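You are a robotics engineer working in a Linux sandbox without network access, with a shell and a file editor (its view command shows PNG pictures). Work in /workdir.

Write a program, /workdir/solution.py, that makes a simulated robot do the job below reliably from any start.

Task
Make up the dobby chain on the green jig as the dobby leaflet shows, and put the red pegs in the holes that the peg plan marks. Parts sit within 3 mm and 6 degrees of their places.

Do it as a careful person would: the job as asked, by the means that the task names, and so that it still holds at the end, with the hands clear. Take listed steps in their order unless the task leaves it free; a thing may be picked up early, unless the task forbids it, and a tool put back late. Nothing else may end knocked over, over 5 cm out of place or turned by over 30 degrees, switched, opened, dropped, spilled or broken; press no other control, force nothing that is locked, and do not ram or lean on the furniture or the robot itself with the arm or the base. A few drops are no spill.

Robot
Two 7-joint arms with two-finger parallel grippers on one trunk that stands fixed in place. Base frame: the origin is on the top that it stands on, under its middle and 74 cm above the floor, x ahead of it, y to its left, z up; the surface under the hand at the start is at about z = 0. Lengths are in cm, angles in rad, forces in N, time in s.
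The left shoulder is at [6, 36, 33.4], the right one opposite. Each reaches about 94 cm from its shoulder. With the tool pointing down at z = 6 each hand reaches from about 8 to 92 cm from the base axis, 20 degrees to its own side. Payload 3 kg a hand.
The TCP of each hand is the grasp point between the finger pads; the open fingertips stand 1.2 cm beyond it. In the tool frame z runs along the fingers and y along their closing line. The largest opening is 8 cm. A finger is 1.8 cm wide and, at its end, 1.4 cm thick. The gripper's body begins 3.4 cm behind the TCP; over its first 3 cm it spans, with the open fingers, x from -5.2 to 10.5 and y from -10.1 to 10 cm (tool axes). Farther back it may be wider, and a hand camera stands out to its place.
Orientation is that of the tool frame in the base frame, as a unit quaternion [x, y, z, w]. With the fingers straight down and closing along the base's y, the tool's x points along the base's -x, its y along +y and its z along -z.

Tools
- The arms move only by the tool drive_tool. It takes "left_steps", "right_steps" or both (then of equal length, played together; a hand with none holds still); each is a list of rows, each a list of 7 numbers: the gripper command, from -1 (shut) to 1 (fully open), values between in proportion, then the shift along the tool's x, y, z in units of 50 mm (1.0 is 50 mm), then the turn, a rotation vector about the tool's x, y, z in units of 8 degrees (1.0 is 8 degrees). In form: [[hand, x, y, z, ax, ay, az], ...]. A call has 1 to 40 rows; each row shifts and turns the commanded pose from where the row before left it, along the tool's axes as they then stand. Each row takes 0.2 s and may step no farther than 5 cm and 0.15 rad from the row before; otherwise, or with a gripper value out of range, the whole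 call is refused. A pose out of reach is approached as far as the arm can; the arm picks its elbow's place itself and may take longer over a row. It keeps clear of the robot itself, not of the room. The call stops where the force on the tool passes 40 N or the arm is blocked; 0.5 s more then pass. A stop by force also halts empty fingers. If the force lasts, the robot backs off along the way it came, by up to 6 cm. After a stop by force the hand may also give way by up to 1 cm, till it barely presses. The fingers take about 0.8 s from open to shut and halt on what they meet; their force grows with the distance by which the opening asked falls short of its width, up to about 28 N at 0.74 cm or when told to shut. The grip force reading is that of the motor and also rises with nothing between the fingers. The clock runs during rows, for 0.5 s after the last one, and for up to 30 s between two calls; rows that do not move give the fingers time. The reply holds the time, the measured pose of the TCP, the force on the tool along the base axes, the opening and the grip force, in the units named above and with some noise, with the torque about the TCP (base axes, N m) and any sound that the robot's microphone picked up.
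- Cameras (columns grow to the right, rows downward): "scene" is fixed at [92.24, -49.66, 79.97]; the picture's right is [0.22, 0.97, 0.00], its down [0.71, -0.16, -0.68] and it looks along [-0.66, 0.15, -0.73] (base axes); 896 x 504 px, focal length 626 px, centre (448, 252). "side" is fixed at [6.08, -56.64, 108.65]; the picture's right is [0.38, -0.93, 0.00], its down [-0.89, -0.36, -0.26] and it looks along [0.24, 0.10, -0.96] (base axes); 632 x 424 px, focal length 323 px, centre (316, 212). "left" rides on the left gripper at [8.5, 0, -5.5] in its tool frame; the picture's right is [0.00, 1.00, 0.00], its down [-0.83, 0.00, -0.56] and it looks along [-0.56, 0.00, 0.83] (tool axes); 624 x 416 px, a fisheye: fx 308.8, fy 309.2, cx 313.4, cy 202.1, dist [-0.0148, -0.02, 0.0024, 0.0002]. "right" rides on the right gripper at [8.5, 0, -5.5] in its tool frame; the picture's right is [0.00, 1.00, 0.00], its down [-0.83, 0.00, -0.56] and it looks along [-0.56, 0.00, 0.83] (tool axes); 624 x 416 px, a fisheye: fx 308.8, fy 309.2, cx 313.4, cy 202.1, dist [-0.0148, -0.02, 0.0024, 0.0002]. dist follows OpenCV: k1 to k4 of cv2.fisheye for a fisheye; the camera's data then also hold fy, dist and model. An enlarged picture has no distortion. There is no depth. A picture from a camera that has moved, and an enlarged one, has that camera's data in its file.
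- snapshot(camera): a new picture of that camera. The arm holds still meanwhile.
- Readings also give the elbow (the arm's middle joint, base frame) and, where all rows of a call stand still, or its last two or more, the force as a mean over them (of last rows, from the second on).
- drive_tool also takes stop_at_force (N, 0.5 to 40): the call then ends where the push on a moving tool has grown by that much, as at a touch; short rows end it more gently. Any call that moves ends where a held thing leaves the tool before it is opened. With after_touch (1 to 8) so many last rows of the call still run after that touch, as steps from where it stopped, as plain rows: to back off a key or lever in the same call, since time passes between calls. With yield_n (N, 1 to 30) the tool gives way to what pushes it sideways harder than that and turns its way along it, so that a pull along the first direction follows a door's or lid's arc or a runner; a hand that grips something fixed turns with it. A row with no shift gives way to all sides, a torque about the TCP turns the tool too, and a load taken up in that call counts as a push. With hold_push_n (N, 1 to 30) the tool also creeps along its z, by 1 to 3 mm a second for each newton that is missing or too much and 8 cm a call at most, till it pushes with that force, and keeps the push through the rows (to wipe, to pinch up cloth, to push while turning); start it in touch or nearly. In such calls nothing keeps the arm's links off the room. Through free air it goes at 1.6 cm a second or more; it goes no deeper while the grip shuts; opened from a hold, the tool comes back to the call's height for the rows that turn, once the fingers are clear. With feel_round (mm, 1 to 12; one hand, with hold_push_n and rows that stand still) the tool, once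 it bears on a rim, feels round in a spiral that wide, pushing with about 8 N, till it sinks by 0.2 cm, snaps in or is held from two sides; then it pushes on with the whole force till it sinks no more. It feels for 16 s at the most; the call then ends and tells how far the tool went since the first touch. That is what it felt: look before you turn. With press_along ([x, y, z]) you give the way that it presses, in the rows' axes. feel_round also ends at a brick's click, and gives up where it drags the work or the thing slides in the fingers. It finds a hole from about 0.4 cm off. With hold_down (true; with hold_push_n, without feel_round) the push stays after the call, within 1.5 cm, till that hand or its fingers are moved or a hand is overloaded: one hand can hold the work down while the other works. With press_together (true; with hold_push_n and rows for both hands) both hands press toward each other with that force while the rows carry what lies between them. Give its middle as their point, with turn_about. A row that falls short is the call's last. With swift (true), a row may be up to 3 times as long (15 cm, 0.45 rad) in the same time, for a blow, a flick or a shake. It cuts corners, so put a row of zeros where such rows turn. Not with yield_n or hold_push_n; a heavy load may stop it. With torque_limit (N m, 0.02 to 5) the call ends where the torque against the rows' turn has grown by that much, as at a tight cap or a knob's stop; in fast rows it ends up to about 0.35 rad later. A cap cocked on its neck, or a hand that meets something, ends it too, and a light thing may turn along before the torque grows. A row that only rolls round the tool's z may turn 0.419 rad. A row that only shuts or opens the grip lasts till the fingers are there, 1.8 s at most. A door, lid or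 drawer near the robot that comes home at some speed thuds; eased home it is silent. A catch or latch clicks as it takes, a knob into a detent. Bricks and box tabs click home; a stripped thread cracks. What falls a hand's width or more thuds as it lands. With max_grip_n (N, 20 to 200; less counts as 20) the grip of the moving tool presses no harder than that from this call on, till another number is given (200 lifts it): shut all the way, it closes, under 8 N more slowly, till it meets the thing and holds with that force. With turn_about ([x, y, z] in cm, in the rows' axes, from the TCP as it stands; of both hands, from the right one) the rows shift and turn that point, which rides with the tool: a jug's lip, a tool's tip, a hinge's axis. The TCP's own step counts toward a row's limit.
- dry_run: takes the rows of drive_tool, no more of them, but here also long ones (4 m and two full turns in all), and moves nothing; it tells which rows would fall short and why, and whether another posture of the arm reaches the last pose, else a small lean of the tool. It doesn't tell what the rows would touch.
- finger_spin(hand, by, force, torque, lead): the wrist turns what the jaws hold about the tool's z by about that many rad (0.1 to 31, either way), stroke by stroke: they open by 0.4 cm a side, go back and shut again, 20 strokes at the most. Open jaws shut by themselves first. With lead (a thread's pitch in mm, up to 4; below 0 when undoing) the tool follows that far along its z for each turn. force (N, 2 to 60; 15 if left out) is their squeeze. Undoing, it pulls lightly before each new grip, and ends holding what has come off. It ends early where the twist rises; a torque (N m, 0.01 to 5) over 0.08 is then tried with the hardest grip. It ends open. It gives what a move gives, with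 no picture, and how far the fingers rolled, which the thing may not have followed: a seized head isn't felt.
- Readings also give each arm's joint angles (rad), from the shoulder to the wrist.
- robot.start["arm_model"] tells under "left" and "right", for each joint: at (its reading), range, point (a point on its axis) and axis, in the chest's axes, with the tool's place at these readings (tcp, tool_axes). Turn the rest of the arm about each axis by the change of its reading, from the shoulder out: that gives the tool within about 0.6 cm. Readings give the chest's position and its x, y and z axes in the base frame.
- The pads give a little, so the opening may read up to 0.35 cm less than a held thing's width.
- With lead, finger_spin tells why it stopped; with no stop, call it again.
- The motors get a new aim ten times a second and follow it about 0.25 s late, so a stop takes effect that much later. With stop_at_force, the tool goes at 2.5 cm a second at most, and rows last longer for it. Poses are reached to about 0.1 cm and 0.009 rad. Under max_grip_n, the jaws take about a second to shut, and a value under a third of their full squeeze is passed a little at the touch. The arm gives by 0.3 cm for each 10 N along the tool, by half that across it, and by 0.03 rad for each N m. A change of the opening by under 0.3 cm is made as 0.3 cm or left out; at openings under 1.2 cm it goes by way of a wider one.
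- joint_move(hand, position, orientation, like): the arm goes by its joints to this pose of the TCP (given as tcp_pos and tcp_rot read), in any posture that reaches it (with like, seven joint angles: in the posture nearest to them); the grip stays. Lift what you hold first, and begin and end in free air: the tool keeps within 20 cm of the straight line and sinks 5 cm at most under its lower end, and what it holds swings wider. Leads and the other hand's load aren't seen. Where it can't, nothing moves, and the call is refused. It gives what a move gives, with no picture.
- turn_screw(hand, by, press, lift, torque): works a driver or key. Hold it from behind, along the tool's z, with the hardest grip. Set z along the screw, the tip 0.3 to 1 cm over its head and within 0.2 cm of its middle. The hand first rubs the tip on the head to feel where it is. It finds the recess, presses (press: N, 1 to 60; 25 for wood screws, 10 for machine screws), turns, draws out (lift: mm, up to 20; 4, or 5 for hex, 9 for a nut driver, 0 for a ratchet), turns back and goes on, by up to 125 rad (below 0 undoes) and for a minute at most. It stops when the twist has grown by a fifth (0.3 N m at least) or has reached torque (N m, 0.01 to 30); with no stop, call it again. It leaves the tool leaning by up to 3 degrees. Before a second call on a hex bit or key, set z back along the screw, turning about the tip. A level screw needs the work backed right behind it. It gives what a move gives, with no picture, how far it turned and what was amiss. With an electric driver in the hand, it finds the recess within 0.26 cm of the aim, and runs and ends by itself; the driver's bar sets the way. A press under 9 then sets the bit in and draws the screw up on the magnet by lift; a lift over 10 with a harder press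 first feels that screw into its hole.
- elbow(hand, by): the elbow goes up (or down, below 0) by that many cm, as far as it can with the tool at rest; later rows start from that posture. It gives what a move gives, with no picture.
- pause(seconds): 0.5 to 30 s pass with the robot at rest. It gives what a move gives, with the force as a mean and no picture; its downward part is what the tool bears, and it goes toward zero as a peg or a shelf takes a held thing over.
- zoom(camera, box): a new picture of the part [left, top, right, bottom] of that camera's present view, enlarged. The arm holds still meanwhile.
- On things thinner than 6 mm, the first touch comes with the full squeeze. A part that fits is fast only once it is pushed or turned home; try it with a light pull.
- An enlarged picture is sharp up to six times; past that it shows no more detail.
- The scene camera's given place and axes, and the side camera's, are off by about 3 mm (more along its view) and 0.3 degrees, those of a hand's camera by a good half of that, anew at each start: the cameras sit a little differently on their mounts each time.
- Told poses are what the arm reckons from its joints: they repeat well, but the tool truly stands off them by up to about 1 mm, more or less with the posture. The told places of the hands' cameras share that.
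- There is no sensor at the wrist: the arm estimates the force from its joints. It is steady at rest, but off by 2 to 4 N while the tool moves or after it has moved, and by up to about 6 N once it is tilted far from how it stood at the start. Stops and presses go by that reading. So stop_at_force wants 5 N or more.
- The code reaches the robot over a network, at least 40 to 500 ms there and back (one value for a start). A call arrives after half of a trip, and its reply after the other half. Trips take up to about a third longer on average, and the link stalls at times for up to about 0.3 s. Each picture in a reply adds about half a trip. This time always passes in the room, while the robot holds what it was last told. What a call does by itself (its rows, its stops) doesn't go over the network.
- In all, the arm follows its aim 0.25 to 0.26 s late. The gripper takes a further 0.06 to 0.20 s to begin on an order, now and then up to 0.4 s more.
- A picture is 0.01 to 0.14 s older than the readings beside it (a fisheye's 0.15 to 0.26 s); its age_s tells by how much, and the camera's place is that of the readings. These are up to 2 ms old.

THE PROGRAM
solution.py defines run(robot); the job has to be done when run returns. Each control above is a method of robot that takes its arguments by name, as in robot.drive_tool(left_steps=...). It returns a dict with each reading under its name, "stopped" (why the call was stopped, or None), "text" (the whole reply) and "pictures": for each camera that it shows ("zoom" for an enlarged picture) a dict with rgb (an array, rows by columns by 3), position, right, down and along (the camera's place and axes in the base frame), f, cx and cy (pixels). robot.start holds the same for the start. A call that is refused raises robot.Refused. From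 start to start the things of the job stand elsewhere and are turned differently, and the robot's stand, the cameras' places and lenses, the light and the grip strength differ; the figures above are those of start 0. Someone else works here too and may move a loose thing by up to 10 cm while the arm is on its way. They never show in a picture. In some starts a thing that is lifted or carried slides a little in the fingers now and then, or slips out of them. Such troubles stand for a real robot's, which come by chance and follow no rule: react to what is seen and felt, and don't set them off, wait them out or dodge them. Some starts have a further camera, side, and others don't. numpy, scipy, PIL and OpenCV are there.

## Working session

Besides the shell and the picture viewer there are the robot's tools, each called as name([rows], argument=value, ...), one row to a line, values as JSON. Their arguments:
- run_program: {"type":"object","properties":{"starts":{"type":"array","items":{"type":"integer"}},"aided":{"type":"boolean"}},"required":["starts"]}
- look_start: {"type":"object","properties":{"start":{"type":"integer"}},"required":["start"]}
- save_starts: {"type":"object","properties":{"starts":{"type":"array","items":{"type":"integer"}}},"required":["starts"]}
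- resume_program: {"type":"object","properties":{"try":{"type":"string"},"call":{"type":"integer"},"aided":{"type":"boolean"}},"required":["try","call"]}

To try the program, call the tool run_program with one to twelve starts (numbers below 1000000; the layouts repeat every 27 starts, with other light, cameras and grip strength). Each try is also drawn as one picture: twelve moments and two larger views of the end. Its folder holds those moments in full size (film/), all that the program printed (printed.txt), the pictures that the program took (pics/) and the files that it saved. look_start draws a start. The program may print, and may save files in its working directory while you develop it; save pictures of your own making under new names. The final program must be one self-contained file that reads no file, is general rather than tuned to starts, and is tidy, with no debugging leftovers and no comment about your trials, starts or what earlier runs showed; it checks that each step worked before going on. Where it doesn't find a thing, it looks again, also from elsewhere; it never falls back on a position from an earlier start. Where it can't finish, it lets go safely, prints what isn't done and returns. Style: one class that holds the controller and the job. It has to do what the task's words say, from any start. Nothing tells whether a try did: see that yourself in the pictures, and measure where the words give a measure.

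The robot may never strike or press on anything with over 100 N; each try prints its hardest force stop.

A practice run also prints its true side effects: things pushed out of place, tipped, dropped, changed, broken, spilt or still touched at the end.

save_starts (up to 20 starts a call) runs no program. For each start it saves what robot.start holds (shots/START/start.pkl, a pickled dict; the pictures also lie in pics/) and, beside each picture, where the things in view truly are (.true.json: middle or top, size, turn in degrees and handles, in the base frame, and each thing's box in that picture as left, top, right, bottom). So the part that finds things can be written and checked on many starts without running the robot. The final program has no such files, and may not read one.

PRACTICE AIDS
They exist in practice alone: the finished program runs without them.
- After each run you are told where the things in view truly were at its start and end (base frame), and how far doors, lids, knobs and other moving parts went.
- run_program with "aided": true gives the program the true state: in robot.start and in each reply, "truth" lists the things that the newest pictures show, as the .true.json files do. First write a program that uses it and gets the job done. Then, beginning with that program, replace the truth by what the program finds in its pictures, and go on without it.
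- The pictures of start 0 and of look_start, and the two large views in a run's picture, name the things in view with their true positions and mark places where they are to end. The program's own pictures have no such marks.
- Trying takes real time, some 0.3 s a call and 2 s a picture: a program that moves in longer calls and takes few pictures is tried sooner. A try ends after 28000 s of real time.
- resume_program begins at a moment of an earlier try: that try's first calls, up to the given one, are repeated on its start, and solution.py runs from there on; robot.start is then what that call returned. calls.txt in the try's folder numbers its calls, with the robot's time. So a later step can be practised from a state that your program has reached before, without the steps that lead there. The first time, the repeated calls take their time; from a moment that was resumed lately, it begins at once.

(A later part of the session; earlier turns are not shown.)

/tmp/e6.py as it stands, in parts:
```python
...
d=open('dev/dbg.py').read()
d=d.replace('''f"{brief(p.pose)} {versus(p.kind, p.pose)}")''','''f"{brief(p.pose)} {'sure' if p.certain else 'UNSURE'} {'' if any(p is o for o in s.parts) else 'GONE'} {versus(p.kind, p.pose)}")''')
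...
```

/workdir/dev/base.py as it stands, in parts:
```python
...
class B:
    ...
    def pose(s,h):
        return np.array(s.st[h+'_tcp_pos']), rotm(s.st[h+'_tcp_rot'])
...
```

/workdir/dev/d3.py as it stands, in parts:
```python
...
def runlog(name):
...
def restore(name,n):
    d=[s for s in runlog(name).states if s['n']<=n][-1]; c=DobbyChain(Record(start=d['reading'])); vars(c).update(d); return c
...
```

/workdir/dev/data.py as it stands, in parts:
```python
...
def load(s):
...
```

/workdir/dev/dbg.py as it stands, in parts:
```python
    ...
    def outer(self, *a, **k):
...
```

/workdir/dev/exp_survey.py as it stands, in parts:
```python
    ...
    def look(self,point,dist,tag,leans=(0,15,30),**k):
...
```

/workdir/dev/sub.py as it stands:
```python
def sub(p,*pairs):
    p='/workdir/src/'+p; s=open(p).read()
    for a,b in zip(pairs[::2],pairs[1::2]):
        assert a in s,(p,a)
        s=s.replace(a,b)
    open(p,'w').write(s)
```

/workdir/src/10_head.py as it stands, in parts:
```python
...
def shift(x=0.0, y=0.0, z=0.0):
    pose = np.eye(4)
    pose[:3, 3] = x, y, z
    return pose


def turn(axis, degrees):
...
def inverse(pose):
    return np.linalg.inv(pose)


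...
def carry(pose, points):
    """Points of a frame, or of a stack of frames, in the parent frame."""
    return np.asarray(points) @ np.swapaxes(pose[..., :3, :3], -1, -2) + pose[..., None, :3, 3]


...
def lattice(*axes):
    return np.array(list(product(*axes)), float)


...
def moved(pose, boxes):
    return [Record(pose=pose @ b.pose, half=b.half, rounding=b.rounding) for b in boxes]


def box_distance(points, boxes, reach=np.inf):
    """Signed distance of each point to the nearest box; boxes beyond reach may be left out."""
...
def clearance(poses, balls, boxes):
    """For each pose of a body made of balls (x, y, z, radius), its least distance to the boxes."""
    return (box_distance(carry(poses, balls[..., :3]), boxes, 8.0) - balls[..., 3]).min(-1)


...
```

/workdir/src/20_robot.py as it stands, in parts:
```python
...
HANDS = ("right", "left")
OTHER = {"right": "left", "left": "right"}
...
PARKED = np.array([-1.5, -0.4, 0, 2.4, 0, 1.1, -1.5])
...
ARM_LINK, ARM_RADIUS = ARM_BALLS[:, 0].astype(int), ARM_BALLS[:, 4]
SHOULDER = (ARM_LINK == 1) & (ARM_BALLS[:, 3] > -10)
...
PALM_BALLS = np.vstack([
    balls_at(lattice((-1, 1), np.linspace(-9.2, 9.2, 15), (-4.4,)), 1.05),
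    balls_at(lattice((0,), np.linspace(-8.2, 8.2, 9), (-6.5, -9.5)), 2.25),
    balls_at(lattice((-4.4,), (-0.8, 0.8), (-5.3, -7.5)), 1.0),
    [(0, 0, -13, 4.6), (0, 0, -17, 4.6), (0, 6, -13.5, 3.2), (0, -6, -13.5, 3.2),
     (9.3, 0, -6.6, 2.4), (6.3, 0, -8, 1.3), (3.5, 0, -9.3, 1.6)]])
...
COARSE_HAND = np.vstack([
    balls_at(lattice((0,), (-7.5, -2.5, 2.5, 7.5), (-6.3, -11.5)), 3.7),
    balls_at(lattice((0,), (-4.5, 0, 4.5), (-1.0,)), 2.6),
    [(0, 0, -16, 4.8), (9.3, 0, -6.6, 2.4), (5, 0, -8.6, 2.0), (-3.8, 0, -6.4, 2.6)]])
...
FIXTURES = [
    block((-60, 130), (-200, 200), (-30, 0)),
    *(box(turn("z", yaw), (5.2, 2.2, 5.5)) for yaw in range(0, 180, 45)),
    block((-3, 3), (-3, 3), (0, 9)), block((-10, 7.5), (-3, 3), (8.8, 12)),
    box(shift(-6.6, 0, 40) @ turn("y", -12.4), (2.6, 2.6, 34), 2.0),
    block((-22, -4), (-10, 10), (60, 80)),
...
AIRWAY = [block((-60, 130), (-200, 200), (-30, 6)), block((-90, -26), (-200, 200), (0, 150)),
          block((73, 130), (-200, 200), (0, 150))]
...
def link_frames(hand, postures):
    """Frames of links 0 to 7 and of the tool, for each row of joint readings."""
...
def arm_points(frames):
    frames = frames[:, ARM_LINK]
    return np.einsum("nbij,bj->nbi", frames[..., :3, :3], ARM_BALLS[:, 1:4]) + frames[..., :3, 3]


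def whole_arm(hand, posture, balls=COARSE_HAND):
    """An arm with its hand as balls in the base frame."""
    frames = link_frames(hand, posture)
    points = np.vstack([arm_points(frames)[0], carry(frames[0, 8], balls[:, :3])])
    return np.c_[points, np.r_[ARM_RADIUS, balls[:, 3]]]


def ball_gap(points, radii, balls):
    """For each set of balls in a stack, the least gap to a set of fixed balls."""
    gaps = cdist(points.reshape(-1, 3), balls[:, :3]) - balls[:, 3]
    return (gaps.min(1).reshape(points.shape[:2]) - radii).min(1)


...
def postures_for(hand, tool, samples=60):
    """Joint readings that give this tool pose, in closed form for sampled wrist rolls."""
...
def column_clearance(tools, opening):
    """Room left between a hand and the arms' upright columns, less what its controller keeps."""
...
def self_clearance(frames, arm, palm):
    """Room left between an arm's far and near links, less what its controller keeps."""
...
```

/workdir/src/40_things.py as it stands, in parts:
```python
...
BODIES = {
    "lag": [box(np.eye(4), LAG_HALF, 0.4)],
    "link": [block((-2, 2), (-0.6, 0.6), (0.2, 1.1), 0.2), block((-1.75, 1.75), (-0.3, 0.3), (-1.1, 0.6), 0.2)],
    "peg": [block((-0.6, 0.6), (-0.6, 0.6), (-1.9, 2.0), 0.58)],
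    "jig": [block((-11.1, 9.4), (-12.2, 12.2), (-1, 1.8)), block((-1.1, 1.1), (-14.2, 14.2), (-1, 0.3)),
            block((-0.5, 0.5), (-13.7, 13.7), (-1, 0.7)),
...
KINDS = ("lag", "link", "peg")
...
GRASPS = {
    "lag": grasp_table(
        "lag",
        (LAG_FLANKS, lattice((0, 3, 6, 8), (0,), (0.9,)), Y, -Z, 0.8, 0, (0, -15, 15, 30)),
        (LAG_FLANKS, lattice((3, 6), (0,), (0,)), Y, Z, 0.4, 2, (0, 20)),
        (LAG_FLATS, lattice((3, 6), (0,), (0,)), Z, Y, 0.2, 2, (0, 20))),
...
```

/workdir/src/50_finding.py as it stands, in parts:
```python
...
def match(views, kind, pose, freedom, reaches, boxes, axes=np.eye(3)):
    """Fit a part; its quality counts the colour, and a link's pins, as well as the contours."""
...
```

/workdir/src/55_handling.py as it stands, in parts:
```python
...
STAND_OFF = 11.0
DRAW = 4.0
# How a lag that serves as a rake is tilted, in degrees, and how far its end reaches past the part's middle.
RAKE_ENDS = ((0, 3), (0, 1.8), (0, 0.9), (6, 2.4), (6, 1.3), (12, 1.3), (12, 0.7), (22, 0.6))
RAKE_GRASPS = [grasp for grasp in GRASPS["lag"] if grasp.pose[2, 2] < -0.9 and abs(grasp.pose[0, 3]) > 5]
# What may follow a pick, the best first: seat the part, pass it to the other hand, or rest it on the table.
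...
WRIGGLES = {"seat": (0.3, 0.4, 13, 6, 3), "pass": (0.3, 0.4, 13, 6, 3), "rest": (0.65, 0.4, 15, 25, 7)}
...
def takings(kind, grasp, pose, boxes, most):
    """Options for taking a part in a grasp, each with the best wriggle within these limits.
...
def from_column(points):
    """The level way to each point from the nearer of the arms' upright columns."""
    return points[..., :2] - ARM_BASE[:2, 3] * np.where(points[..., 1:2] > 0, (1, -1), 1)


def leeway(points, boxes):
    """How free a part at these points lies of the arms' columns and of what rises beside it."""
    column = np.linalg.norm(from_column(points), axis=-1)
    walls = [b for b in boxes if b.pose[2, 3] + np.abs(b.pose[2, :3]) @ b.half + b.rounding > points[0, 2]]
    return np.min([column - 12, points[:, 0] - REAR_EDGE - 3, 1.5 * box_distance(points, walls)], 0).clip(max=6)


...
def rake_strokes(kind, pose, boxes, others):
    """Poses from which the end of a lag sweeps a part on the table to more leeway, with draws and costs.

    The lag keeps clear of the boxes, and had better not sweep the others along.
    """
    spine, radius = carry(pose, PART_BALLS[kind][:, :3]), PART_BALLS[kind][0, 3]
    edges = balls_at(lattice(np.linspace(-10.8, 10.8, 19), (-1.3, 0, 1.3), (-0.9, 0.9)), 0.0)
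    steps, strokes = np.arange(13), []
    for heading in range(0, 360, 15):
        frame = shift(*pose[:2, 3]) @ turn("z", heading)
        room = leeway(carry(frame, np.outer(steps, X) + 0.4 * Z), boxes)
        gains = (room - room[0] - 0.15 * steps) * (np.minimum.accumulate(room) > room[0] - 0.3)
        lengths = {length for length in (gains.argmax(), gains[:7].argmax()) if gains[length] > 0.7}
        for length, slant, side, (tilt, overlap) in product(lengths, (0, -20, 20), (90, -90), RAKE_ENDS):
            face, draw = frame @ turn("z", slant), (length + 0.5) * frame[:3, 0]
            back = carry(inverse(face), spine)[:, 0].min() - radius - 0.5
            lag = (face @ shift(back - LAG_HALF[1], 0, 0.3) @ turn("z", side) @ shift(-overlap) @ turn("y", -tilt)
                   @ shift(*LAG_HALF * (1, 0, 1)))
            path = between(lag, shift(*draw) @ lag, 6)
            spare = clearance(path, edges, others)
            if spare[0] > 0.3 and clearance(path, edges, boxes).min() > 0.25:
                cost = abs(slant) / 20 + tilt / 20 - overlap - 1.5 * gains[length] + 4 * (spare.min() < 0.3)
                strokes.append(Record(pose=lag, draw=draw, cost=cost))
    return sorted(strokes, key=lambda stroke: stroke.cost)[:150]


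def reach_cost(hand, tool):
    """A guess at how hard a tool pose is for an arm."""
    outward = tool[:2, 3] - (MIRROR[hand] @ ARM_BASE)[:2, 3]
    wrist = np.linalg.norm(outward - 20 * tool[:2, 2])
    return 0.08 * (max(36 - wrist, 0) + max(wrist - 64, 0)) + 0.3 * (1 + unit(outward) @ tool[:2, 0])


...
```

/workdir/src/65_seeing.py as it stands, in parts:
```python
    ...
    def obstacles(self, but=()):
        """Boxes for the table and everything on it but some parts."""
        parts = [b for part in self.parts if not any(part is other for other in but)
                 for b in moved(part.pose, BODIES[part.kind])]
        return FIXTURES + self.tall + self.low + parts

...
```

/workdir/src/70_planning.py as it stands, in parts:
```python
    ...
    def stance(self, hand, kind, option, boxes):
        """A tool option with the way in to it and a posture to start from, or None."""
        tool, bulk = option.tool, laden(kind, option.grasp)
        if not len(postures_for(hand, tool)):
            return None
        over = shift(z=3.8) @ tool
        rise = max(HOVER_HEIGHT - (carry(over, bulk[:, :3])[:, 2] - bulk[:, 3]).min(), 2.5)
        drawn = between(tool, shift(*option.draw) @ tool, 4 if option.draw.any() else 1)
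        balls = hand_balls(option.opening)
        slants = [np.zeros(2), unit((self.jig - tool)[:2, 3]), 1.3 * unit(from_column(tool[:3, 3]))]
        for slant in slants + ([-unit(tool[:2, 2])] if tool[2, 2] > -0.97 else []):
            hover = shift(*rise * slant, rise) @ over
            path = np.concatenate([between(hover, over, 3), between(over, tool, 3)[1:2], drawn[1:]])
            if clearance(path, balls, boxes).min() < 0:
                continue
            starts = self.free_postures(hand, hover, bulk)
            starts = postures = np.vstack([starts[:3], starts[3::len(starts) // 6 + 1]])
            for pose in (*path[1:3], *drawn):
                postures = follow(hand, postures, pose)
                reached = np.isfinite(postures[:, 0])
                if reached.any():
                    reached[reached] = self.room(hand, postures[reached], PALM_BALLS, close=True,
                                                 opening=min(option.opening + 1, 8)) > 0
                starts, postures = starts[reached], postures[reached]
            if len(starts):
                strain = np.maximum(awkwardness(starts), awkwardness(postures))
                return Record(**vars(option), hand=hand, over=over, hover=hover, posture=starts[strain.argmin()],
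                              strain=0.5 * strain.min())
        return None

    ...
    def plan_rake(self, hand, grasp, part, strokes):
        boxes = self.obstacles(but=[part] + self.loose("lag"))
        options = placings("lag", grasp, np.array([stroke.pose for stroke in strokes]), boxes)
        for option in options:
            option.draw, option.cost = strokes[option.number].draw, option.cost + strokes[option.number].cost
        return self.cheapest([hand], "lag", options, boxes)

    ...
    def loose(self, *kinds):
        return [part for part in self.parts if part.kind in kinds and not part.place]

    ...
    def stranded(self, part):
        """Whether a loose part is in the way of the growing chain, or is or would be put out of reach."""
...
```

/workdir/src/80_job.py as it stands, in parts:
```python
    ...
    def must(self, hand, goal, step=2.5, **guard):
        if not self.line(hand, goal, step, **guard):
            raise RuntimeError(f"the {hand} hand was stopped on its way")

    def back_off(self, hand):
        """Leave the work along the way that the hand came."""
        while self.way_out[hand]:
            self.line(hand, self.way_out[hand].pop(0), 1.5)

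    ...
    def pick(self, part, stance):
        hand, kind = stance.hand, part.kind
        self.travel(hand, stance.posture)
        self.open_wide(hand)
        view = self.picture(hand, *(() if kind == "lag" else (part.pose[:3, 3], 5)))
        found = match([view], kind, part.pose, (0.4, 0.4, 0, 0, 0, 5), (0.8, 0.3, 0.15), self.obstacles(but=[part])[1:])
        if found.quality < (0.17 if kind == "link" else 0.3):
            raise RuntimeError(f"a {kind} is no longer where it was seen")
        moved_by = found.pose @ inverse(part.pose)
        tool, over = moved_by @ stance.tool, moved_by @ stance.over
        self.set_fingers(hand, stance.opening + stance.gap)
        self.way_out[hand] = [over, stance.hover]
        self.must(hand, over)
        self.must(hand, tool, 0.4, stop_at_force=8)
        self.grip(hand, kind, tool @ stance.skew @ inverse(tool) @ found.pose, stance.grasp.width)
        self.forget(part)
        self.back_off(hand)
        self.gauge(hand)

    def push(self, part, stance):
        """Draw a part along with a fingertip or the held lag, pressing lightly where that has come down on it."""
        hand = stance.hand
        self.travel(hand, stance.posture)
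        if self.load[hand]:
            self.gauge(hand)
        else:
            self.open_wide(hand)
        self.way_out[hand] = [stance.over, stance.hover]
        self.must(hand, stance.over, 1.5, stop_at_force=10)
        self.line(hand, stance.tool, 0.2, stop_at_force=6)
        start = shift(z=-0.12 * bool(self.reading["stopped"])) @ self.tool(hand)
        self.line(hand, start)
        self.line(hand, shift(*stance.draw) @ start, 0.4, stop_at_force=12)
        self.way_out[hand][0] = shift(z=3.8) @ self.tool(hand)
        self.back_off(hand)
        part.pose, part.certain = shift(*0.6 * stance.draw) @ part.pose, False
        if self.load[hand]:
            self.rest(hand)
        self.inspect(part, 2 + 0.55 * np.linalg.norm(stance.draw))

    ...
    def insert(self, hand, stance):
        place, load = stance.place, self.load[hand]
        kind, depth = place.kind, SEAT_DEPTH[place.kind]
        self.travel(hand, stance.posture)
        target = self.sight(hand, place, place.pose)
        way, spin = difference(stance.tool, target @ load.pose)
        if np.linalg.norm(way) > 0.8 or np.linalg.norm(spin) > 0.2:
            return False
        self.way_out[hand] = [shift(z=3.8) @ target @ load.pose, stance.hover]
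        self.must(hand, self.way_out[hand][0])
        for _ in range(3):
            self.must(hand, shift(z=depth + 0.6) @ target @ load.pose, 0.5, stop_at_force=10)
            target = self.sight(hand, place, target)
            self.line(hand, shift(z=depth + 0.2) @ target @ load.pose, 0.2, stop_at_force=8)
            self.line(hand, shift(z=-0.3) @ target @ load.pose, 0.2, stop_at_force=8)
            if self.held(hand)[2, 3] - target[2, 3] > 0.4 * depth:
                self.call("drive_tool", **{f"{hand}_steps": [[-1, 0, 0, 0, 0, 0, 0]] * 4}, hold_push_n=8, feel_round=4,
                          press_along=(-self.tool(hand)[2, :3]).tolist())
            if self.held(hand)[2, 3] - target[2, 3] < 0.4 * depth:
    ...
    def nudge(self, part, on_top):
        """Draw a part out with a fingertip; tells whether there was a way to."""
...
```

View /workdir/dev/v.png

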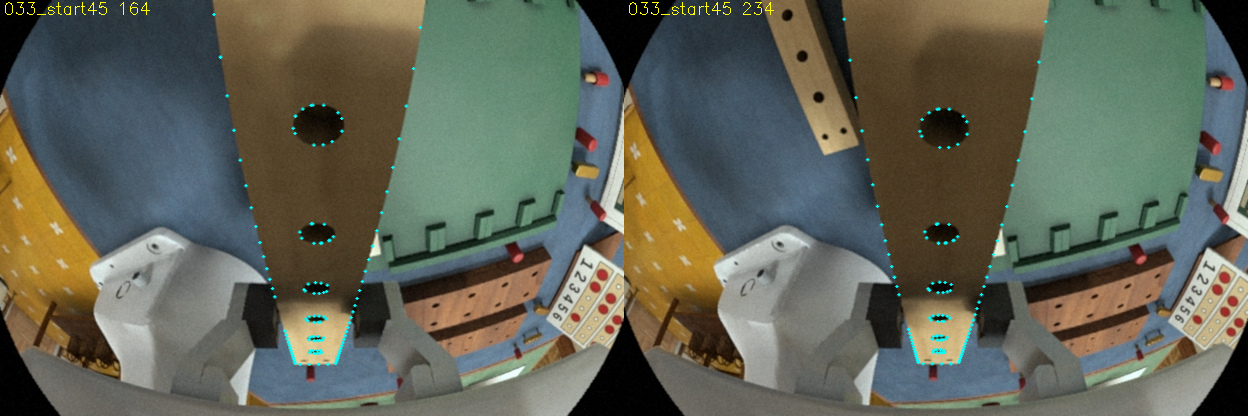

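```bash
cd /workdir && cat > dev/r2.py <<'E'
exec(open('/workdir/dev/d3.py').read())
import re
np.set_printoptions(precision=2,suppress=True,linewidth=200)
pts=lattice(np.linspace(-10.8,10.8,109),np.linspace(-1.3,1.3,14),(-0.9,0,0.9))
for name in sys.argv[1:]:
    L=runlog(name); lines=open(f'/workdir/runs/{name}/dbg.txt').read().split('\n')
    inpush=False
    for l in lines:
        if re.match(r'\[\d+\] push (left|right)',l): inpush=True; print(l[:130])
        if re.match(r'\[\d+\] (rest|inspect|survey)',l): inpush=False
        m=re.match(r'\[(\d+)\]\s+drive (\w+) (\d+) (\{.*\})?\s*\[([^\]]*)\] w ([\d.]+) F \[([^\]]*)\] t [\d.]+ ?(.*)',l)
        if inpush and m:
            n=int(m[1]); v=L.views[max(k for k in L.views if k<n)]
            if v['load'] is None: continue
            tool=v['tool'].copy(); tool[:3,3]=np.array(m[5].split(),float)
            P=carry(tool@inverse(v['load'].pose),pts); d=np.linalg.norm(P[:,:2]-(6,-36),axis=1); i=d.argmin()
            print('   ',n,m[4],'near',P[i],'r %.2f'%d[i],'bearing %.0f'%np.degrees(np.arctan2(P[i,1]+36,P[i,0]-6)),'w',m[6],'F',m[7],'STOP' if m[8] else '')
E
python3 dev/r2.py 033_start45 033_start93 | cut -c1-150
```

```text
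[160] push left draw [ 3.38 -0.91  0.  ] cost 0.7 tool [ 16.53 -22.05   4.83] z[-0.01 -0.05 -1.  ] yaw74.8
    165 {'stop_at_force': 10} near [ 13.57 -30.96   5.95] r 9.10 bearing 34 w 2.56 F  8.1 10.4 -1.6 STOP
    166 None near [ 12.96 -31.17   5.67] r 8.48 bearing 35 w 2.66 F 16.6 24.7 -2.1 
    167 None near [ 13.76 -31.45   6.86] r 9.00 bearing 30 w 2.56 F  5.4  4.7 -1.5 STOP
[230] push left draw [ 3.38 -0.91  0.  ] cost 0.7 tool [ 16.41 -21.93   4.95] z[-0.01 -0.05 -1.  ] yaw75.3
    235 {'stop_at_force': 10} near [ 14.19 -31.33   6.78] r 9.43 bearing 30 w 2.56 F 4.7 8.9 0.1 STOP
    236 None near [ 12.67 -31.55   5.87] r 8.02 bearing 34 w 2.6 F  8.6 11.1 -2.3 
    237 None near [ 17.09 -32.52  10.97] r 11.63 bearing 17 w 2.53 F  1.8  0.4 -1.9 
[301] push left draw [ 3.38 -0.91  0.  ] cost 0.7 tool [ 16.41 -22.02   4.92] z[-0.01 -0.05 -1.  ] yaw75.0
    306 {'stop_at_force': 10} near [ 14.16 -31.33   6.88] r 9.40 bearing 30 w 2.56 F 6.3 7.3 0.  STOP
    307 None near [ 12.88 -31.3    5.68] r 8.33 bearing 34 w 2.77 F 12.7 17.7 -0.2 
    308 None near [ 17.01 -32.79  11.14] r 11.47 bearing 16 w 2.56 F  1.5  0.1 -1.7 
[428] push left draw [ 3.38 -0.91  0.  ] cost 0.7 tool [ 16.52 -21.91   4.96] z[-0.01 -0.05 -1.  ] yaw75.1
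    433 {'stop_at_force': 10} near [ 14.32 -31.42   6.89] r 9.50 bearing 29 w 2.55 F  4.9  7.4 -1.2 STOP
    434 None near [ 12.68 -31.55   5.86] r 8.03 bearing 34 w 2.79 F 10.6 13.9  0.3 
    435 None near [ 17.06 -32.67  11.05] r 11.55 bearing 17 w 2.56 F  0.8 -2.3 -2.9 
[504] push left draw [ 3.38 -0.91  0.  ] cost 0.7 tool [ 16.41 -21.98   4.86] z[-0.01 -0.04 -1.  ] yaw75.0
    509 {'stop_at_force': 10} near [ 13.73 -31.75   6.8 ] r 8.83 bearing 29 w 2.75 F 6.9 0.5 0.1 STOP
    510 None near [ 12.48 -31.66   5.97] r 7.80 bearing 34 w 3.08 F  8.   3.5 -0.2 
    511 None near [ 17.18 -32.29  10.89] r 11.78 bearing 18 w 2.56 F  1.  -0.2 -1.7 
[631] push left draw [ 3.38 -0.91  0.  ] cost 0.7 tool [ 16.48 -21.93   4.86] z[-0.02 -0.06 -1.  ] yaw74.7
    636 {'stop_at_force': 10} near [ 14.12 -31.15   6.59] r 9.46 bearing 31 w 2.56 F  7.1  6.8 -1.4 STOP
    637 None near [ 12.64 -31.53   5.78] r 8.00 bearing 34 w 2.55 F  8.8 13.2  0.9 
    638 None near [ 16.9  -32.71  11.1 ] r 11.39 bearing 17 w 2.53 F  1.1 -1.2 -1.2 
[704] push left draw [ 3.38 -0.91  0.  ] cost 0.7 tool [ 16.41 -21.95   4.87] z[-0.01 -0.05 -1.  ] yaw74.8
    709 {'stop_at_force': 10} near [ 12.82 -31.66   5.96] r 8.08 bearing 32 w 2.96 F 8.8 2.7 0.6 
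    710 {'stop_at_force': 6} near [ 12.71 -31.68   2.96] r 7.98 bearing 33 w 3.02 F  5.4 -0.5 -0.5 STOP
    711 None near [ 12.71 -31.69   2.96] r 7.97 bearing 33 w 3.0 F 5.9 1.  1.6 
    712 {'stop_at_force': 12} near [ 15.61 -32.6    2.65] r 10.19 bearing 20 w 2.68 F -2.2 -1.  -1.7 
    713 None near [ 15.78 -32.59   6.43] r 10.36 bearing 19 w 2.6 F  1.5 -1.5 -0.9 
    714 None near [ 17.57 -32.07  11.  ] r 12.22 bearing 19 w 2.55 F  0.2 -1.   0.7 
[758] push left draw [ 3.38 -0.91  0.  ] cost 0.7 tool [ 16.5  -21.99   4.95] z[-0.01 -0.05 -1.  ] yaw75.0
    763 {'stop_at_force': 10} near [ 14.42 -31.78   7.36] r 9.42 bearing 27 w 2.6 F 7.2 1.4 0.4 STOP
    764 None near [ 12.49 -31.4    5.84] r 7.96 bearing 35 w 2.58 F  9.4  9.6 -0.9 
    765 None near [ 17.2  -32.57  11.07] r 11.72 bearing 17 w 2.53 F  3.   0.2 -1.6 
[202] push left draw [3.06 2.57 0.  ] cost -2.7 tool [ -2.76 -23.21   1.72] z[-0.08 -0.43 -0.9 ] yaw80.0
[298] push left draw [12.5  0.   0. ] cost -1.6 tool [  7.49 -12.97   5.51] z[-0.01 -0.04 -1.  ] yaw-109.6
    304 {'stop_at_force': 10} near [  4.28 -26.03   5.82] r 10.11 bearing 100 w 2.53 F -1.9 -1.5 -1.3 
    305 {'stop_at_force': 6} near [  4.26 -26.08   2.1 ] r 10.07 bearing 100 w 2.53 F -1.4 -1.   2.6 
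    306 None near [  4.26 -26.08   2.1 ] r 10.07 bearing 100 w 2.53 F -1.5 -1.5  2.5 
    307 {'stop_at_force': 12} near [ 14.38 -25.14   2.13] r 13.71 bearing 52 w 2.53 F -1.7  0.9 -0.5 
    308 None near [ 14.38 -25.09   5.99] r 13.75 bearing 52 w 2.53 F -1.5 -1.9 -0.3 
    309 None near [  4.17 -25.92  10.87] r 10.24 bearing 100 w 2.53 F -0.5 -1.9 -0.9 
[411] push left draw [6.5 0.  0. ] cost -3.6 tool [  9.54 -16.     2.66] z[ 0.08  0.24 -0.97] yaw70.1
    416 {'stop_at_force': 10} near [  6.72 -26.49   4.09] r 9.54 bearing 86 w 2.55 F -6.7  4.1  1.4 
    417 {'stop_at_force': 6} near [  6.53 -26.51   2.97] r 9.51 bearing 87 w 2.55 F -3.9  1.   4.3 STOP
    418 None near [  6.58 -26.48   2.95] r 9.54 bearing 87 w 2.55 F -3.8  2.2  5.4 
    419 {'stop_at_force': 12} near [ 10.73 -25.53   2.72] r 11.49 bearing 66 w 2.53 F -1.9  1.   0.5 
    420 None near [ 10.76 -25.43   6.6 ] r 11.59 bearing 66 w 2.53 F -2.6  1.3  2.2 
    421 None near [ 10.58 -23.38   9.32] r 13.42 bearing 70 w 2.53 F -0.7  1.7  0.6 
[464] push left draw [-6.72  6.72  0.  ] cost -7.1 tool [ 20.47 -20.25   5.51] z[-0.08 -0.07 -0.99] yaw-134.9
    469 {'stop_at_force': 10} near [ 12.88 -29.1    7.58] r 9.75 bearing 45 w 2.53 F -3.6  1.5  0.4 STOP
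    470 None near [ 11.77 -30.09   5.77] r 8.26 bearing 46 w 3.15 F -0.9 12.1  2.2 
    471 None near [ 14.35 -26.49  10.92] r 12.66 bearing 49 w 2.53 F -3.  -0.9 -0.3 
[559] push left draw [-6.72  6.72  0.  ] cost -6.9 tool [ 17.98 -17.12   4.1 ] z[-0.06 -0.14 -0.99] yaw-115.3
    565 {'stop_at_force': 10} near [ 12.01 -28.96   6.39] r 9.25 bearing 49 w 2.62 F  5.2 -7.8  0.2 STOP
    566 None near [ 11.42 -28.83   5.78] r 8.99 bearing 53 w 2.86 F 9.4 2.3 0.1 
    567 None near [ 13.82 -25.37  10.94] r 13.19 bearing 54 w 2.53 F  0.3 -1.5 -0.2 
[665] push left draw [-6.72  6.72  0.  ] cost -6.9 tool [ 16.77 -19.88   3.64] z[ 0.05  0.09 -0.99] yaw64.9
    671 {'stop_at_force': 10} near [ 11.96 -27.97   7.05] r 10.00 bearing 53 w 2.49 F -1.2  2.2 -0.8 STOP
    672 None near [ 11.69 -28.34   5.71] r 9.54 bearing 53 w 2.51 F 13.4 24.8  2.5 
    673 None near [ 13.38 -25.86  11.18] r 12.54 bearing 54 w 2.51 F -0.2 -0.7  0.8 
[784] push left draw [6.5 0.  0. ] cost -3.6 tool [  9.45 -16.18   2.59] z[ 0.09  0.23 -0.97] yaw70.3
    790 {'stop_at_force': 10} near [  6.45 -26.43   5.74] r 9.58 bearing 87 w 2.55 F -3.7  3.1  1.2 STOP
    791 None near [  6.9  -26.6    5.82] r 9.44 bearing 85 w 2.66 F -7.   7.1 -0.3 
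    792 None near [ 10.54 -23.42  11.28] r 13.37 bearing 70 w 2.53 F -1.8  0.3  2.1 
[895] push left draw [6.5 0.  0. ] cost -3.6 tool [  9.45 -16.31   2.59] z[ 0.08  0.23 -0.97] yaw69.9
    900 {'stop_at_force': 10} near [  6.6  -26.49   4.07] r 9.53 bearing 86 w 2.57 F -6.   6.6  1.  STOP
    901 None near [  7.   -26.71   5.77] r 9.35 bearing 84 w 2.75 F -7.8 10.9  1.6 
    902 None near [ 10.57 -23.46  11.31] r 13.34 bearing 70 w 2.53 F -3.3  0.2  1.8 
[1002] push left draw [-6.72  6.72  0.  ] cost -6.9 tool [ 16.71 -19.99   3.63] z[ 0.04  0.09 -1.  ] yaw65.0
    1010 {'stop_at_force': 10} near [ 11.93 -27.86   7.25] r 10.07 bearing 54 w 2.53 F 0.  1.5 0.8 STOP
    1011 None near [ 11.61 -29.11   5.91] r 8.89 bearing 51 w 2.86 F 10.9  3.1  1.5 
    1012 None near [ 13.54 -25.21  11.1 ] r 13.16 bearing 55 w 2.55 F -1.6 -1.3  2.  
```

```bash
cd /workdir && ls -d runs/*_start{18,45,12,39,66,93} 2>/dev/null | tr '\n' ' '; echo; for r in $(ls -d runs/02[3-9]_start{18,45,12,39,66} 2>/dev/null); do echo "== $r: $(tail -2 $r/printed.txt | head -1 | cut -c1-100)"; grep -E '^\[[0-9]+\] (push|nudge) ' $r/dbg.txt | sed -E 's/ +/ /g' | head -9 | cut -c1-150; done
```

```text
runs/019_start12 runs/023_start18 runs/027_start18 runs/028_start39 runs/029_start66 runs/033_start45 runs/033_start93 
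== runs/023_start18: Not done, still to be placed: 1 peg(s)
== runs/027_start18: stopped early 282
[147] nudge left draw [0.69 3.94 0. ] cost -2.6 tool [ 17.95 -26.82 2.13] z[-0.24 0. -0.97] yaw-0.0
[172] nudge done 1.4s [ 17.12 -30.45 0.6 ] z[0.96 0.3 0. ] yaw17.2
[172] nudge left draw [2. 3.46 0. ] cost -3.5 tool [ 18.17 -25.39 2.24] z[-0.5 0. -0.87] yaw180.0
[194] nudge done 1.3s [ 16.98 -30. 0.6 ] z[0.94 0.33 0. ] yaw19.5
[194] nudge left draw [3.06 2.57 0. ] cost -4.2 tool [ 17.62 -24.9 2.13] z[-0.24 0. -0.97] yaw-0.0
[219] nudge done 1.3s [ 18.01 -29.04 0.6 ] z[0.97 0.26 0. ] yaw15.0
== runs/028_start39: Not done, still to be placed: 1 link(s), 10 peg(s)
[523] nudge left draw [-3.76 1.37 0. ] cost -4.2 tool [ 3.58 -21.95 1.72] z[-0.15 -0.41 -0.9 ] yaw70.0
[543] nudge done 2.5s [ 4.09 -21.39 0.59] z[-0.26 0.97 0. ] yaw-164.9
== runs/029_start66: Not done, still to be placed: 1 peg(s)
[202] push left draw [-3.76 1.37 0. ] cost -3.5 tool [ 12.76 -22.48 1.63] z[ 0.04 -0.24 -0.97] yaw100.0
[223] push done 3.2s [ 3.31 -20.21 1.1 ] z[ 0. -0. -1.] yaw17.4
[223] push left draw [3.06 2.57 0. ] cost -4.4 tool [ 5.49 -20.7 1.62] z[ 0.08 -0.23 -0.97] yaw110.0
[244] push done 3.5s [ 4.42 -18.2 1.1 ] z[ 0. -0. -1.] yaw8.1
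[244] push left draw [4. 0. 0.] cost -1.7 tool [ 6.03 -19.35 1.44] z[ 0. 0. -1.] yaw90.0
[265] push done 5.2s [ 7.86 -17.66 1.1 ] z[ 0. -0. -1.] yaw14.7
```

```bash
cd /workdir && cat dev/n1.py dev/p7.py dev/mkres.py dev/short.py; ls dev/state*.pkl | wc -l
```

```text
# nudge and rake plans for logged states
exec(open('/workdir/dev/d3.py').read())
np.set_printoptions(precision=2,suppress=True,linewidth=200)
for a in sys.argv[1:]:
    name,n=a.split(':'); c=restore(name,int(n))
    def push(part,st):
        F=carry(st.tool,[(0,4.7,1),(0,-4.7,1)]); f=F[np.argmin(np.linalg.norm(F-part.pose[:3,3],axis=1))]
        print('      ',st.hand,'finger',f,'draw',st.draw,f'cost {st.cost:.1f} price {st.price:.1f}','z',st.tool[:3,2],'y',st.tool[:3,1])
    c.push=push
    c.move=lambda lag,st,fin: print('       pick lag',lag.pose[:3,3],st.hand,st.grasp.pose[:3,3],st.grasp.pitch,f'price {st.price:.1f}')
    c.take_out=lambda p,w: print('       take out',[o.kind for o in c.lightest_stack(p,w)]) or True
    for part in c.loose(*KINDS):
        if (os.environ.get('K') and part.kind!=os.environ['K']) or leeway(part.pose[None,:3,3]*(1,1,0)+(0,0,.4),c.obstacles(but=c.parts)[1:])[0]>1.5: continue
        print(a,part.kind,part.pose[:3,3],part.pose[2,:3])
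        for nm,f in (('behind',lambda:c.nudge(part,False)),('rake',lambda:c.rake(part)),('top',lambda:c.nudge(part,True))):
            t=time.time(); r=f(); print('   ',nm,r,f'{time.time()-t:.1f}s',flush=True)
# p7.py RUN:n ... : pick plans for loose parts at a logged state
exec(open('/workdir/dev/d3.py').read())
import time
def show(st): return st and f"{st.hand} w{st.grasp.width:.2f} pitch{st.grasp.pitch} gap{st.gap:.2f} cost{st.cost:.1f} open{st.opening:.2f} price{st.price:.1f} tool{st.tool[:3,3].round(1)} z{st.tool[:3,2].round(2)}"
if __name__=='__main__':
  for a in sys.argv[1:]:
    name,n=a.split(':'); c=restore(name,int(n))
    for p in c.loose(*KINDS):
        if leeway(p.pose[None,:3,3]*(1,1,0)+(0,0,.4),c.obstacles(but=c.parts)[1:])[0]>2: continue
        t=time.time()
        for way in WAYS:
            c.known={}
            st=c.plan_pick(p,way,c.obstacles(but=[p])) if c.open_places(p.kind) else None
            if st: break
        print(a,p.kind,p.pose[:3,3].round(1),round(p.pose[2,2]),way,show(st),f'{time.time()-t:.1f}s',flush=True)
# mkres.py run n [extra.py]: solution.py that goes on from a logged state (practice only)
exec(open('/workdir/dev/d3.py').read())
name,n=sys.argv[1],int(sys.argv[2])
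d=[s for s in runlog(name).states if s['n']<=n][-1]
keep={k:d[k] for k in ('jig','tall','low','parts','places','cast','camera_error')}
import base64
open('/workdir/dev/res.py','w').write(f'''

_init = DobbyChain.__init__
def init(self, robot):
    import base64
    _init(self, robot)
    vars(self).update(pickle.loads(base64.b64decode({base64.b64encode(pickle.dumps(keep))!r})))
    self.opening = {{h: self.width(h) for h in HANDS}}
DobbyChain.__init__ = init
''')
os.system('cd /workdir; dev/build.sh dev/dbg.py dev/res.py '+' '.join(sys.argv[3:]))


_deliver = DobbyChain.deliver
def deliver(self, hand):
    _deliver(self, hand)
    if STOP(self): raise KeyboardInterrupt
DobbyChain.deliver = deliver
STOP = lambda self: True
_run = run
def run(robot):
    try: _run(robot)
    except KeyboardInterrupt: print("stopped early", DBG.n)
12
```

```bash
cd /workdir && cat > dev/p8.py <<'E'
# why a part has no pick: p8.py RUN:n x y
exec(open('/workdir/dev/d3.py').read())
np.set_printoptions(precision=1,suppress=True,linewidth=200)
name,n=sys.argv[1].split(':'); c=restore(name,int(n))
part=min(c.parts,key=lambda p:np.linalg.norm(p.pose[:2,3]-np.array(sys.argv[2:4],float)))
boxes=c.obstacles(but=c.loose(*KINDS)); kind=part.kind
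opts=[o for g in GRASPS[kind] for o in takings(kind,g,part.pose,boxes,WRIGGLES['rest'])]
print(len(opts),'options')
def terms(hand,P,balls,close,opening=8):
    frames=link_frames(hand,P); arm=arm_points(frames)
    points=np.concatenate([arm[:,ARM_LINK>1],carry(frames[:,8],balls[:,:3])],1); radii=np.r_[ARM_RADIUS[ARM_LINK>1],balls[:,3]]
    other=whole_arm(OTHER[hand],PARKED); palm=carry(frames[:,8],COARSE_HAND[:,:3])
    gaps=box_distance(points,FIXTURES+AIRWAY+c.tall,12)-radii
    return np.array([gaps[:,:-len(balls)].min(1)-0.8 if close else gaps.min(1)-1.5, ball_gap(points,radii,other)-2.3,
      ball_gap(palm,COARSE_HAND[:,3],other[np.flatnonzero(SHOULDER)])-4.3,column_clearance(frames[:,8],opening),self_clearance(frames,arm,palm)]).T
for o in sorted(opts,key=lambda o:o.cost)[:14]:
    s=f'w{o.grasp.width:.2f} p{o.grasp.pitch} cost{o.cost:.1f} {o.tool[:3,3]} z{o.tool[:3,2].round(2)*10}'
    for hand in HANDS:
        P=postures_for(hand,o.tool)
        if len(P):
            T=terms(hand,P,PALM_BALLS,True,min(o.opening+1,8)); s+=f' | {hand} {T[T.min(1).argmax()]} st {bool(c.stance(hand,kind,o,boxes))}'
    print(s)
E
python3 dev/p8.py 033_start93:202 5 -23; python3 dev/p8.py 033_start45:145 17.3 -32
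```

```text
2 options
w4.00 p44 cost0.9 [  4.8 -22.4   3. ] z[ 2.1 -7.4 -6.4] | right [-4.4 27.2 34.6  0.7  1.8] st False | left [-4.4  2.6  6.8  0.7  6.6] st False
w4.00 p44 cost1.0 [  4.9 -22.7   2.9] z[ 2.1 -7.3 -6.5] | right [-3.8 27.8 35.   0.2  1.1] st False | left [-3.8  2.1  6.4  0.2  7.2] st False
0 options
```

```bash
cd /workdir && cp -r src dev/src_033 && cat > /tmp/e.py <<'E'
exec(open('dev/sub.py').read())
sub('55_handling.py',
'''DRAW = 4.0
''','''DRAW = 4.0
# The arms' feet are wider to the touch than they look.
FOOT_RADIUS = 10.2
''',
'''    for heading in range(0, 360, 15):
        frame = shift(*pose[:2, 3]) @ turn("z", heading)
        room = leeway(carry(frame, np.outer(steps, X) + 0.4 * Z), boxes)
        gains = (room - room[0] - 0.15 * steps) * (np.minimum.accumulate(room) > room[0] - 0.3)
        lengths = {length for length in (gains.argmax(), gains[:7].argmax()) if gains[length] > 0.7}
        for length, slant, side, (tilt, overlap) in product(lengths, (0, -20, 20), (90, -90), RAKE_ENDS):
            face, draw = frame @ turn("z", slant), (length + 0.5) * frame[:3, 0]
''','''    for heading, slant in product(range(0, 360, 10), (0, -20, 20)):
        frame, face = (shift(*pose[:2, 3]) @ turn("z", yaw) for yaw in (heading, heading + slant))
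        room = np.minimum(*(leeway(carry(way, np.outer(steps, X) + 0.4 * Z), boxes) for way in (frame, face)))
        gains = (room - room[0] - 0.15 * steps) * (np.minimum.accumulate(room) > room[0] - 0.3)
        lengths = {length for length in (gains.argmax(), gains[:7].argmax()) if gains[length] > 0.5}
        for length, side, (tilt, overlap) in product(lengths, (90, -90), RAKE_ENDS):
            draw = (length + 0.5) * frame[:3, 0]
''',
'''            spare = clearance(path, edges, others)
            if spare[0] > 0.3 and clearance(path, edges, boxes).min() > 0.25:
''','''            if np.linalg.norm(from_column(carry(path, edges[:, :3])), axis=-1).min() < FOOT_RADIUS:
                continue
            spare = clearance(path, edges, others)
            if spare[0] > 0.3 and clearance(path, edges, boxes).min() > 0.25:
''',
'''[:150]


def reach_cost''','''[:300]


def reach_cost''')
sub('80_job.py',
'''    def back_off(self, hand):
''','''    def approach(self, hand, over, step=2.5, **guard):
        """Go to a pose over the work and note the way back."""
        self.way_out[hand] = [self.tool(hand)]
        self.must(hand, over, step, **guard)
        self.way_out[hand].insert(0, over)

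    def back_off(self, hand):
''',
'''        self.way_out[hand] = [over, stance.hover]
        self.must(hand, over)
''','''        self.approach(hand, over)
''',
'''        self.way_out[hand] = [stance.over, stance.hover]
        self.must(hand, stance.over, 1.5, stop_at_force=10)
''','''        self.approach(hand, stance.over, 1.5, stop_at_force=10)
''',
'''        self.way_out[hand] = [shift(z=3.8) @ target @ load.pose, stance.hover]
        self.must(hand, self.way_out[hand][0])
''','''        self.approach(hand, shift(z=3.8) @ target @ load.pose)
''',
'''        self.way_out[hand] = [stance.over, stance.hover]
        self.must(hand, stance.over, 1.0, stop_at_force=10)
''','''        self.approach(hand, stance.over, 1.0, stop_at_force=10)
''')
sub('70_planning.py','over=over, hover=hover, posture','over=over, posture')
E
python3 /tmp/e.py; grep -n "hover" src/8*.py dev/dbg.py; cat > dev/n2.py <<'E'
# n2.py RUN:n x y [clear radius]: all remedies for one part
exec(open('/workdir/dev/d3.py').read())
np.set_printoptions(precision=2,suppress=True,linewidth=200)
name,n=sys.argv[1].split(':'); c=restore(name,int(n))
part=min(c.parts,key=lambda p:np.linalg.norm(p.pose[:2,3]-np.array(sys.argv[2:4],float)))
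R=float(sys.argv[4]) if len(sys.argv)>4 else 0
c.parts=[p for p in c.parts if p is part or p.place or np.linalg.norm(p.pose[:2,3]-part.pose[:2,3])>R]
print(part.kind,part.pose[:3,3],part.pose[:3,0],part.pose[:3,2],'stranded',c.stranded(part))
def push(part,st):
    F=carry(st.tool,[(0,4.7,1),(0,-4.7,1)]); f=F[np.argmin(np.linalg.norm(F-part.pose[:3,3],axis=1))]
    print('      ',st.hand,'finger',f,'draw',st.draw,f'cost {st.cost:.1f} price {st.price:.1f}','z',st.tool[:3,2],'y',st.tool[:3,1])
c.push=push
for top in (False,True):
    t=time.time(); print('   top' if top else '   behind',c.nudge(part,top),f'{time.time()-t:.1f}s')
small=[o for o in c.loose('link','peg') if o is not part]; t=time.time()
strokes=rake_strokes(part.kind,part.pose,c.obstacles(but=c.loose(*KINDS)),[b for o in small for b in moved(o.pose,BODIES[o.kind])])
print('   rake strokes',len(strokes),f'{time.time()-t:.1f}s')
for hand,g in product(HANDS,[g for g in GRASPS['lag'] if g.pose[2,2]<-0.8] if strokes else []):
    st=c.plan_rake(hand,g,part,strokes)
    if st:
        L=st.tool@inverse(g.pose); E=carry(L,[(10.8,0,-.9),(-10.8,0,-.9)]); E=E[np.argsort(np.linalg.norm(E-part.pose[:3,3],axis=1))]
        print(f'      {hand} at{g.pose[0,3]:.0f} p{g.pitch} price{st.price:.1f} draw',st.draw[:2],'ends',E[0],E[1])
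E
python3 dev/n2.py 033_start93:202 5 -23 8;  python3 dev/n2.py 033_start45:145 17.3 -32 9
```

```text
link [  4.97 -23.1    1.1 ] [0.96 0.29 0.  ] [0. 0. 1.] stranded True
       left finger [  7.72 -24.09   1.02] draw [-3.76  1.37  0.  ] cost -4.0 price -2.7 z [-0.45 -0.53 -0.72] y [-0.77  0.64  0.  ]
   behind True 2.0s
       left finger [  5.93 -22.18   2.11] draw [0.69 3.94 0.  ] cost -4.1 price -4.0 z [ 0.  0. -1.] y [0.94 0.34 0.  ]
   top True 0.7s
   rake strokes 23 0.8s
      right at0 p0 price7.0 draw [-3.29  1.2 ] ends [  7.95 -25.56   0.3 ] [15.3  -5.38  2.56]
      right at-0 p-15 price4.8 draw [-3.29  1.2 ] ends [  8.16 -25.     0.3 ] [15.38 -5.15  4.79]
      right at3 p0 price3.5 draw [-3.45  0.61] ends [  8.45 -25.03   0.3 ] [12.12 -4.22  4.79]
      right at3 p0 price3.8 draw [-3.29  1.2 ] ends [  8.16 -25.     0.3 ] [15.38 -5.15  4.79]
      right at3 p-15 price7.5 draw [-3.03  1.75] ends [  8.56 -24.44   0.3 ] [12.23 -3.63  4.79]
      right at3 p-15 price5.9 draw [-3.29  1.2 ] ends [  8.19 -24.91   0.3 ] [15.04 -6.09  8.39]
      right at0 p30 price4.4 draw [-3.45  0.61] ends [  8.37 -25.52   0.3 ] [12.12 -4.25  0.3 ]
      right at6 p0 price4.4 draw [-3.29  1.2 ] ends [  8.16 -25.     0.3 ] [15.38 -5.15  4.79]
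      right at6 p0 price4.9 draw [-3.29  1.2 ] ends [  8.16 -25.     0.3 ] [15.38 -5.15  4.79]
      right at6 p-15 price7.2 draw [-3.29  1.2 ] ends [  8.09 -25.19   0.3 ] [15.48 -4.89  0.3 ]
      right at6 p15 price7.0 draw [-3.29  1.2 ] ends [  8.09 -25.19   0.3 ] [15.48 -4.89  0.3 ]
      right at3 p30 price2.3 draw [-3.29  1.2 ] ends [  8.16 -25.     0.3 ] [15.38 -5.15  4.79]
      right at3 p30 price6.7 draw [-3.29  1.2 ] ends [  8.09 -25.19   0.3 ] [15.48 -4.89  0.3 ]
      right at8 p0 price5.9 draw [-3.45  0.61] ends [  8.45 -25.03   0.3 ] [12.12 -4.22  4.79]
      right at8 p15 price9.0 draw [-3.45  0.61] ends [  8.45 -25.03   0.3 ] [12.18 -3.87  2.56]
      right at8 p30 price4.1 draw [-3.29  1.2 ] ends [  8.19 -24.91   0.3 ] [15.04 -6.09  8.39]
      left at0 p0 price-1.5 draw [-3.29  1.2 ] ends [  8.16 -25.     0.3 ] [15.38 -5.15  4.79]
      left at-0 p-15 price-1.6 draw [12.5  0. ] ends [  1.13 -23.7    0.3 ] [ 1.13 -3.67  8.39]
      left at0 p15 price-0.4 draw [-3.29  1.2 ] ends [  8.16 -25.     0.3 ] [15.38 -5.15  4.79]
      left at3 p0 price-0.1 draw [-3.29  1.2 ] ends [  8.16 -25.     0.3 ] [15.38 -5.15  4.79]
      left at3 p0 price-0.5 draw [-3.29  1.2 ] ends [  8.16 -25.     0.3 ] [15.38 -5.15  4.79]
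      left at3 p-15 price-1.5 draw [12.5  0. ] ends [  1.13 -23.7    0.3 ] [ 1.13 -3.67  8.39]
      left at3 p-15 price-0.3 draw [-3.29  1.2 ] ends [  8.16 -25.     0.3 ] [15.38 -5.15  4.79]
      left at3 p15 price0.2 draw [-3.29  1.2 ] ends [  8.16 -25.     0.3 ] [15.38 -5.15  4.79]
      left at3 p15 price0.1 draw [-3.45  0.61] ends [  8.56 -24.44   0.3 ] [12.23 -3.63  4.79]
      left at0 p30 price0.3 draw [-3.29  1.2 ] ends [  8.16 -25.     0.3 ] [15.38 -5.15  4.79]
      left at6 p0 price-0.1 draw [12.5  0. ] ends [  1.13 -23.7    0.3 ] [ 1.13 -3.67  8.39]
      left at6 p0 price0.0 draw [-3.29  1.2 ] ends [  8.16 -25.     0.3 ] [15.38 -5.15  4.79]
      left at6 p-15 price0.8 draw [-3.45  0.61] ends [  8.56 -24.44   0.3 ] [12.23 -3.63  4.79]
      left at6 p-15 price-0.1 draw [-3.29  1.2 ] ends [  8.16 -25.     0.3 ] [15.38 -5.15  4.79]
      left at6 p15 price0.9 draw [-3.29  1.2 ] ends [  8.16 -25.     0.3 ] [15.38 -5.15  4.79]
      left at6 p15 price0.1 draw [-3.29  1.2 ] ends [  8.16 -25.     0.3 ] [15.38 -5.15  4.79]
      left at3 p30 price0.2 draw [12.5  0. ] ends [  1.13 -23.7    0.3 ] [ 1.13 -3.67  8.39]
      left at3 p30 price1.6 draw [-3.45  0.61] ends [  8.56 -24.44   0.3 ] [12.23 -3.63  4.79]
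      left at8 p0 price1.8 draw [-3.29  1.2 ] ends [  8.19 -24.91   0.3 ] [15.04 -6.09  8.39]
      left at8 p0 price0.7 draw [-3.45  0.61] ends [  8.45 -25.03   0.3 ] [12.12 -4.22  4.79]
      left at8 p-15 price1.4 draw [-3.29  1.2 ] ends [  8.16 -25.     0.3 ] [15.38 -5.15  4.79]
      left at8 p-15 price1.4 draw [-3.29  1.2 ] ends [  8.19 -24.91   0.3 ] [15.04 -6.09  8.39]
      left at8 p15 price2.2 draw [-3.29  1.2 ] ends [  8.19 -24.91   0.3 ] [15.04 -6.09  8.39]
      left at8 p15 price0.7 draw [-3.29  1.2 ] ends [  8.16 -25.     0.3 ] [15.38 -5.15  4.79]
      left at6 p30 price2.3 draw [-3.29  1.2 ] ends [  8.19 -24.91   0.3 ] [15.04 -6.09  8.39]
      left at6 p30 price4.0 draw [-3.29  1.2 ] ends [  8.09 -25.19   0.3 ] [15.48 -4.89  0.3 ]
      left at8 p30 price3.0 draw [-3.29  1.2 ] ends [  8.19 -24.91   0.3 ] [15.04 -6.09  8.39]
      left at8 p30 price2.3 draw [-3.45  0.61] ends [  8.56 -24.44   0.3 ] [12.23 -3.63  4.79]
peg [ 17.31 -31.92   0.6 ] [ 0.  0. -1.] [0.92 0.4  0.  ] stranded True
       left finger [ 17.07 -29.87   0.66] draw [ 3.06 -2.57  0.  ] cost -1.9 price -1.2 z [-0.24 -0.04 -0.97] y [ 0.17 -0.98  0.  ]
   behind True 2.0s
       left finger [ 17.68 -31.44   1.31] draw [3.06 2.57 0.  ] cost -4.1 price -3.2 z [-0.24  0.   -0.97] y [-0. -1.  0.]
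   top True 0.8s
   rake strokes 7 0.8s
      right at-0 p-15 price0.1 draw [-2.17 12.31] ends [ 17.2  -34.76   0.3 ] [ 36.92 -31.29   8.39]
      right at3 p-15 price2.1 draw [-2.17 12.31] ends [ 17.2  -34.76   0.3 ] [ 36.92 -31.29   8.39]
      right at3 p15 price1.5 draw [-2.17 12.31] ends [ 17.2  -34.76   0.3 ] [ 36.92 -31.29   8.39]
      right at6 p30 price2.8 draw [-6.25 10.83] ends [ 18.1 -34.5   0.3] [ 35.45 -24.49   8.39]
      right at8 p30 price-1.1 draw [-2.17 12.31] ends [ 17.2  -34.76   0.3 ] [ 36.92 -31.29   8.39]
      left at3 p-15 price-2.1 draw [-4.28 11.75] ends [ 17.62 -34.55   0.3 ] [ 36.44 -27.7    8.39]
      left at3 p15 price-0.4 draw [-4.28 11.75] ends [ 17.62 -34.55   0.3 ] [ 36.44 -27.7    8.39]
      left at0 p30 price-2.1 draw [-2.17 12.31] ends [ 17.2  -34.76   0.3 ] [ 36.92 -31.29   8.39]
      left at6 p-15 price-2.8 draw [-2.17 12.31] ends [ 17.2  -34.76   0.3 ] [ 36.92 -31.29   8.39]
      left at6 p15 price-2.6 draw [-2.17 12.31] ends [ 17.2  -34.76   0.3 ] [ 36.92 -31.29   8.39]
      left at3 p30 price-2.8 draw [-2.17 12.31] ends [ 17.2  -34.76   0.3 ] [ 36.92 -31.29   8.39]
      left at8 p-15 price-2.3 draw [-2.17 12.31] ends [ 17.2  -34.76   0.3 ] [ 36.92 -31.29   8.39]
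      left at8 p15 price-2.3 draw [-2.17 12.31] ends [ 17.2  -34.76   0.3 ] [ 36.92 -31.29   8.39]
      left at6 p30 price-2.2 draw [-2.17 12.31] ends [ 17.2  -34.76   0.3 ] [ 36.92 -31.29   8.39]
      left at8 p30 price-1.6 draw [-2.17 12.31] ends [ 17.2  -34.76   0.3 ] [ 36.92 -31.29   8.39]
```

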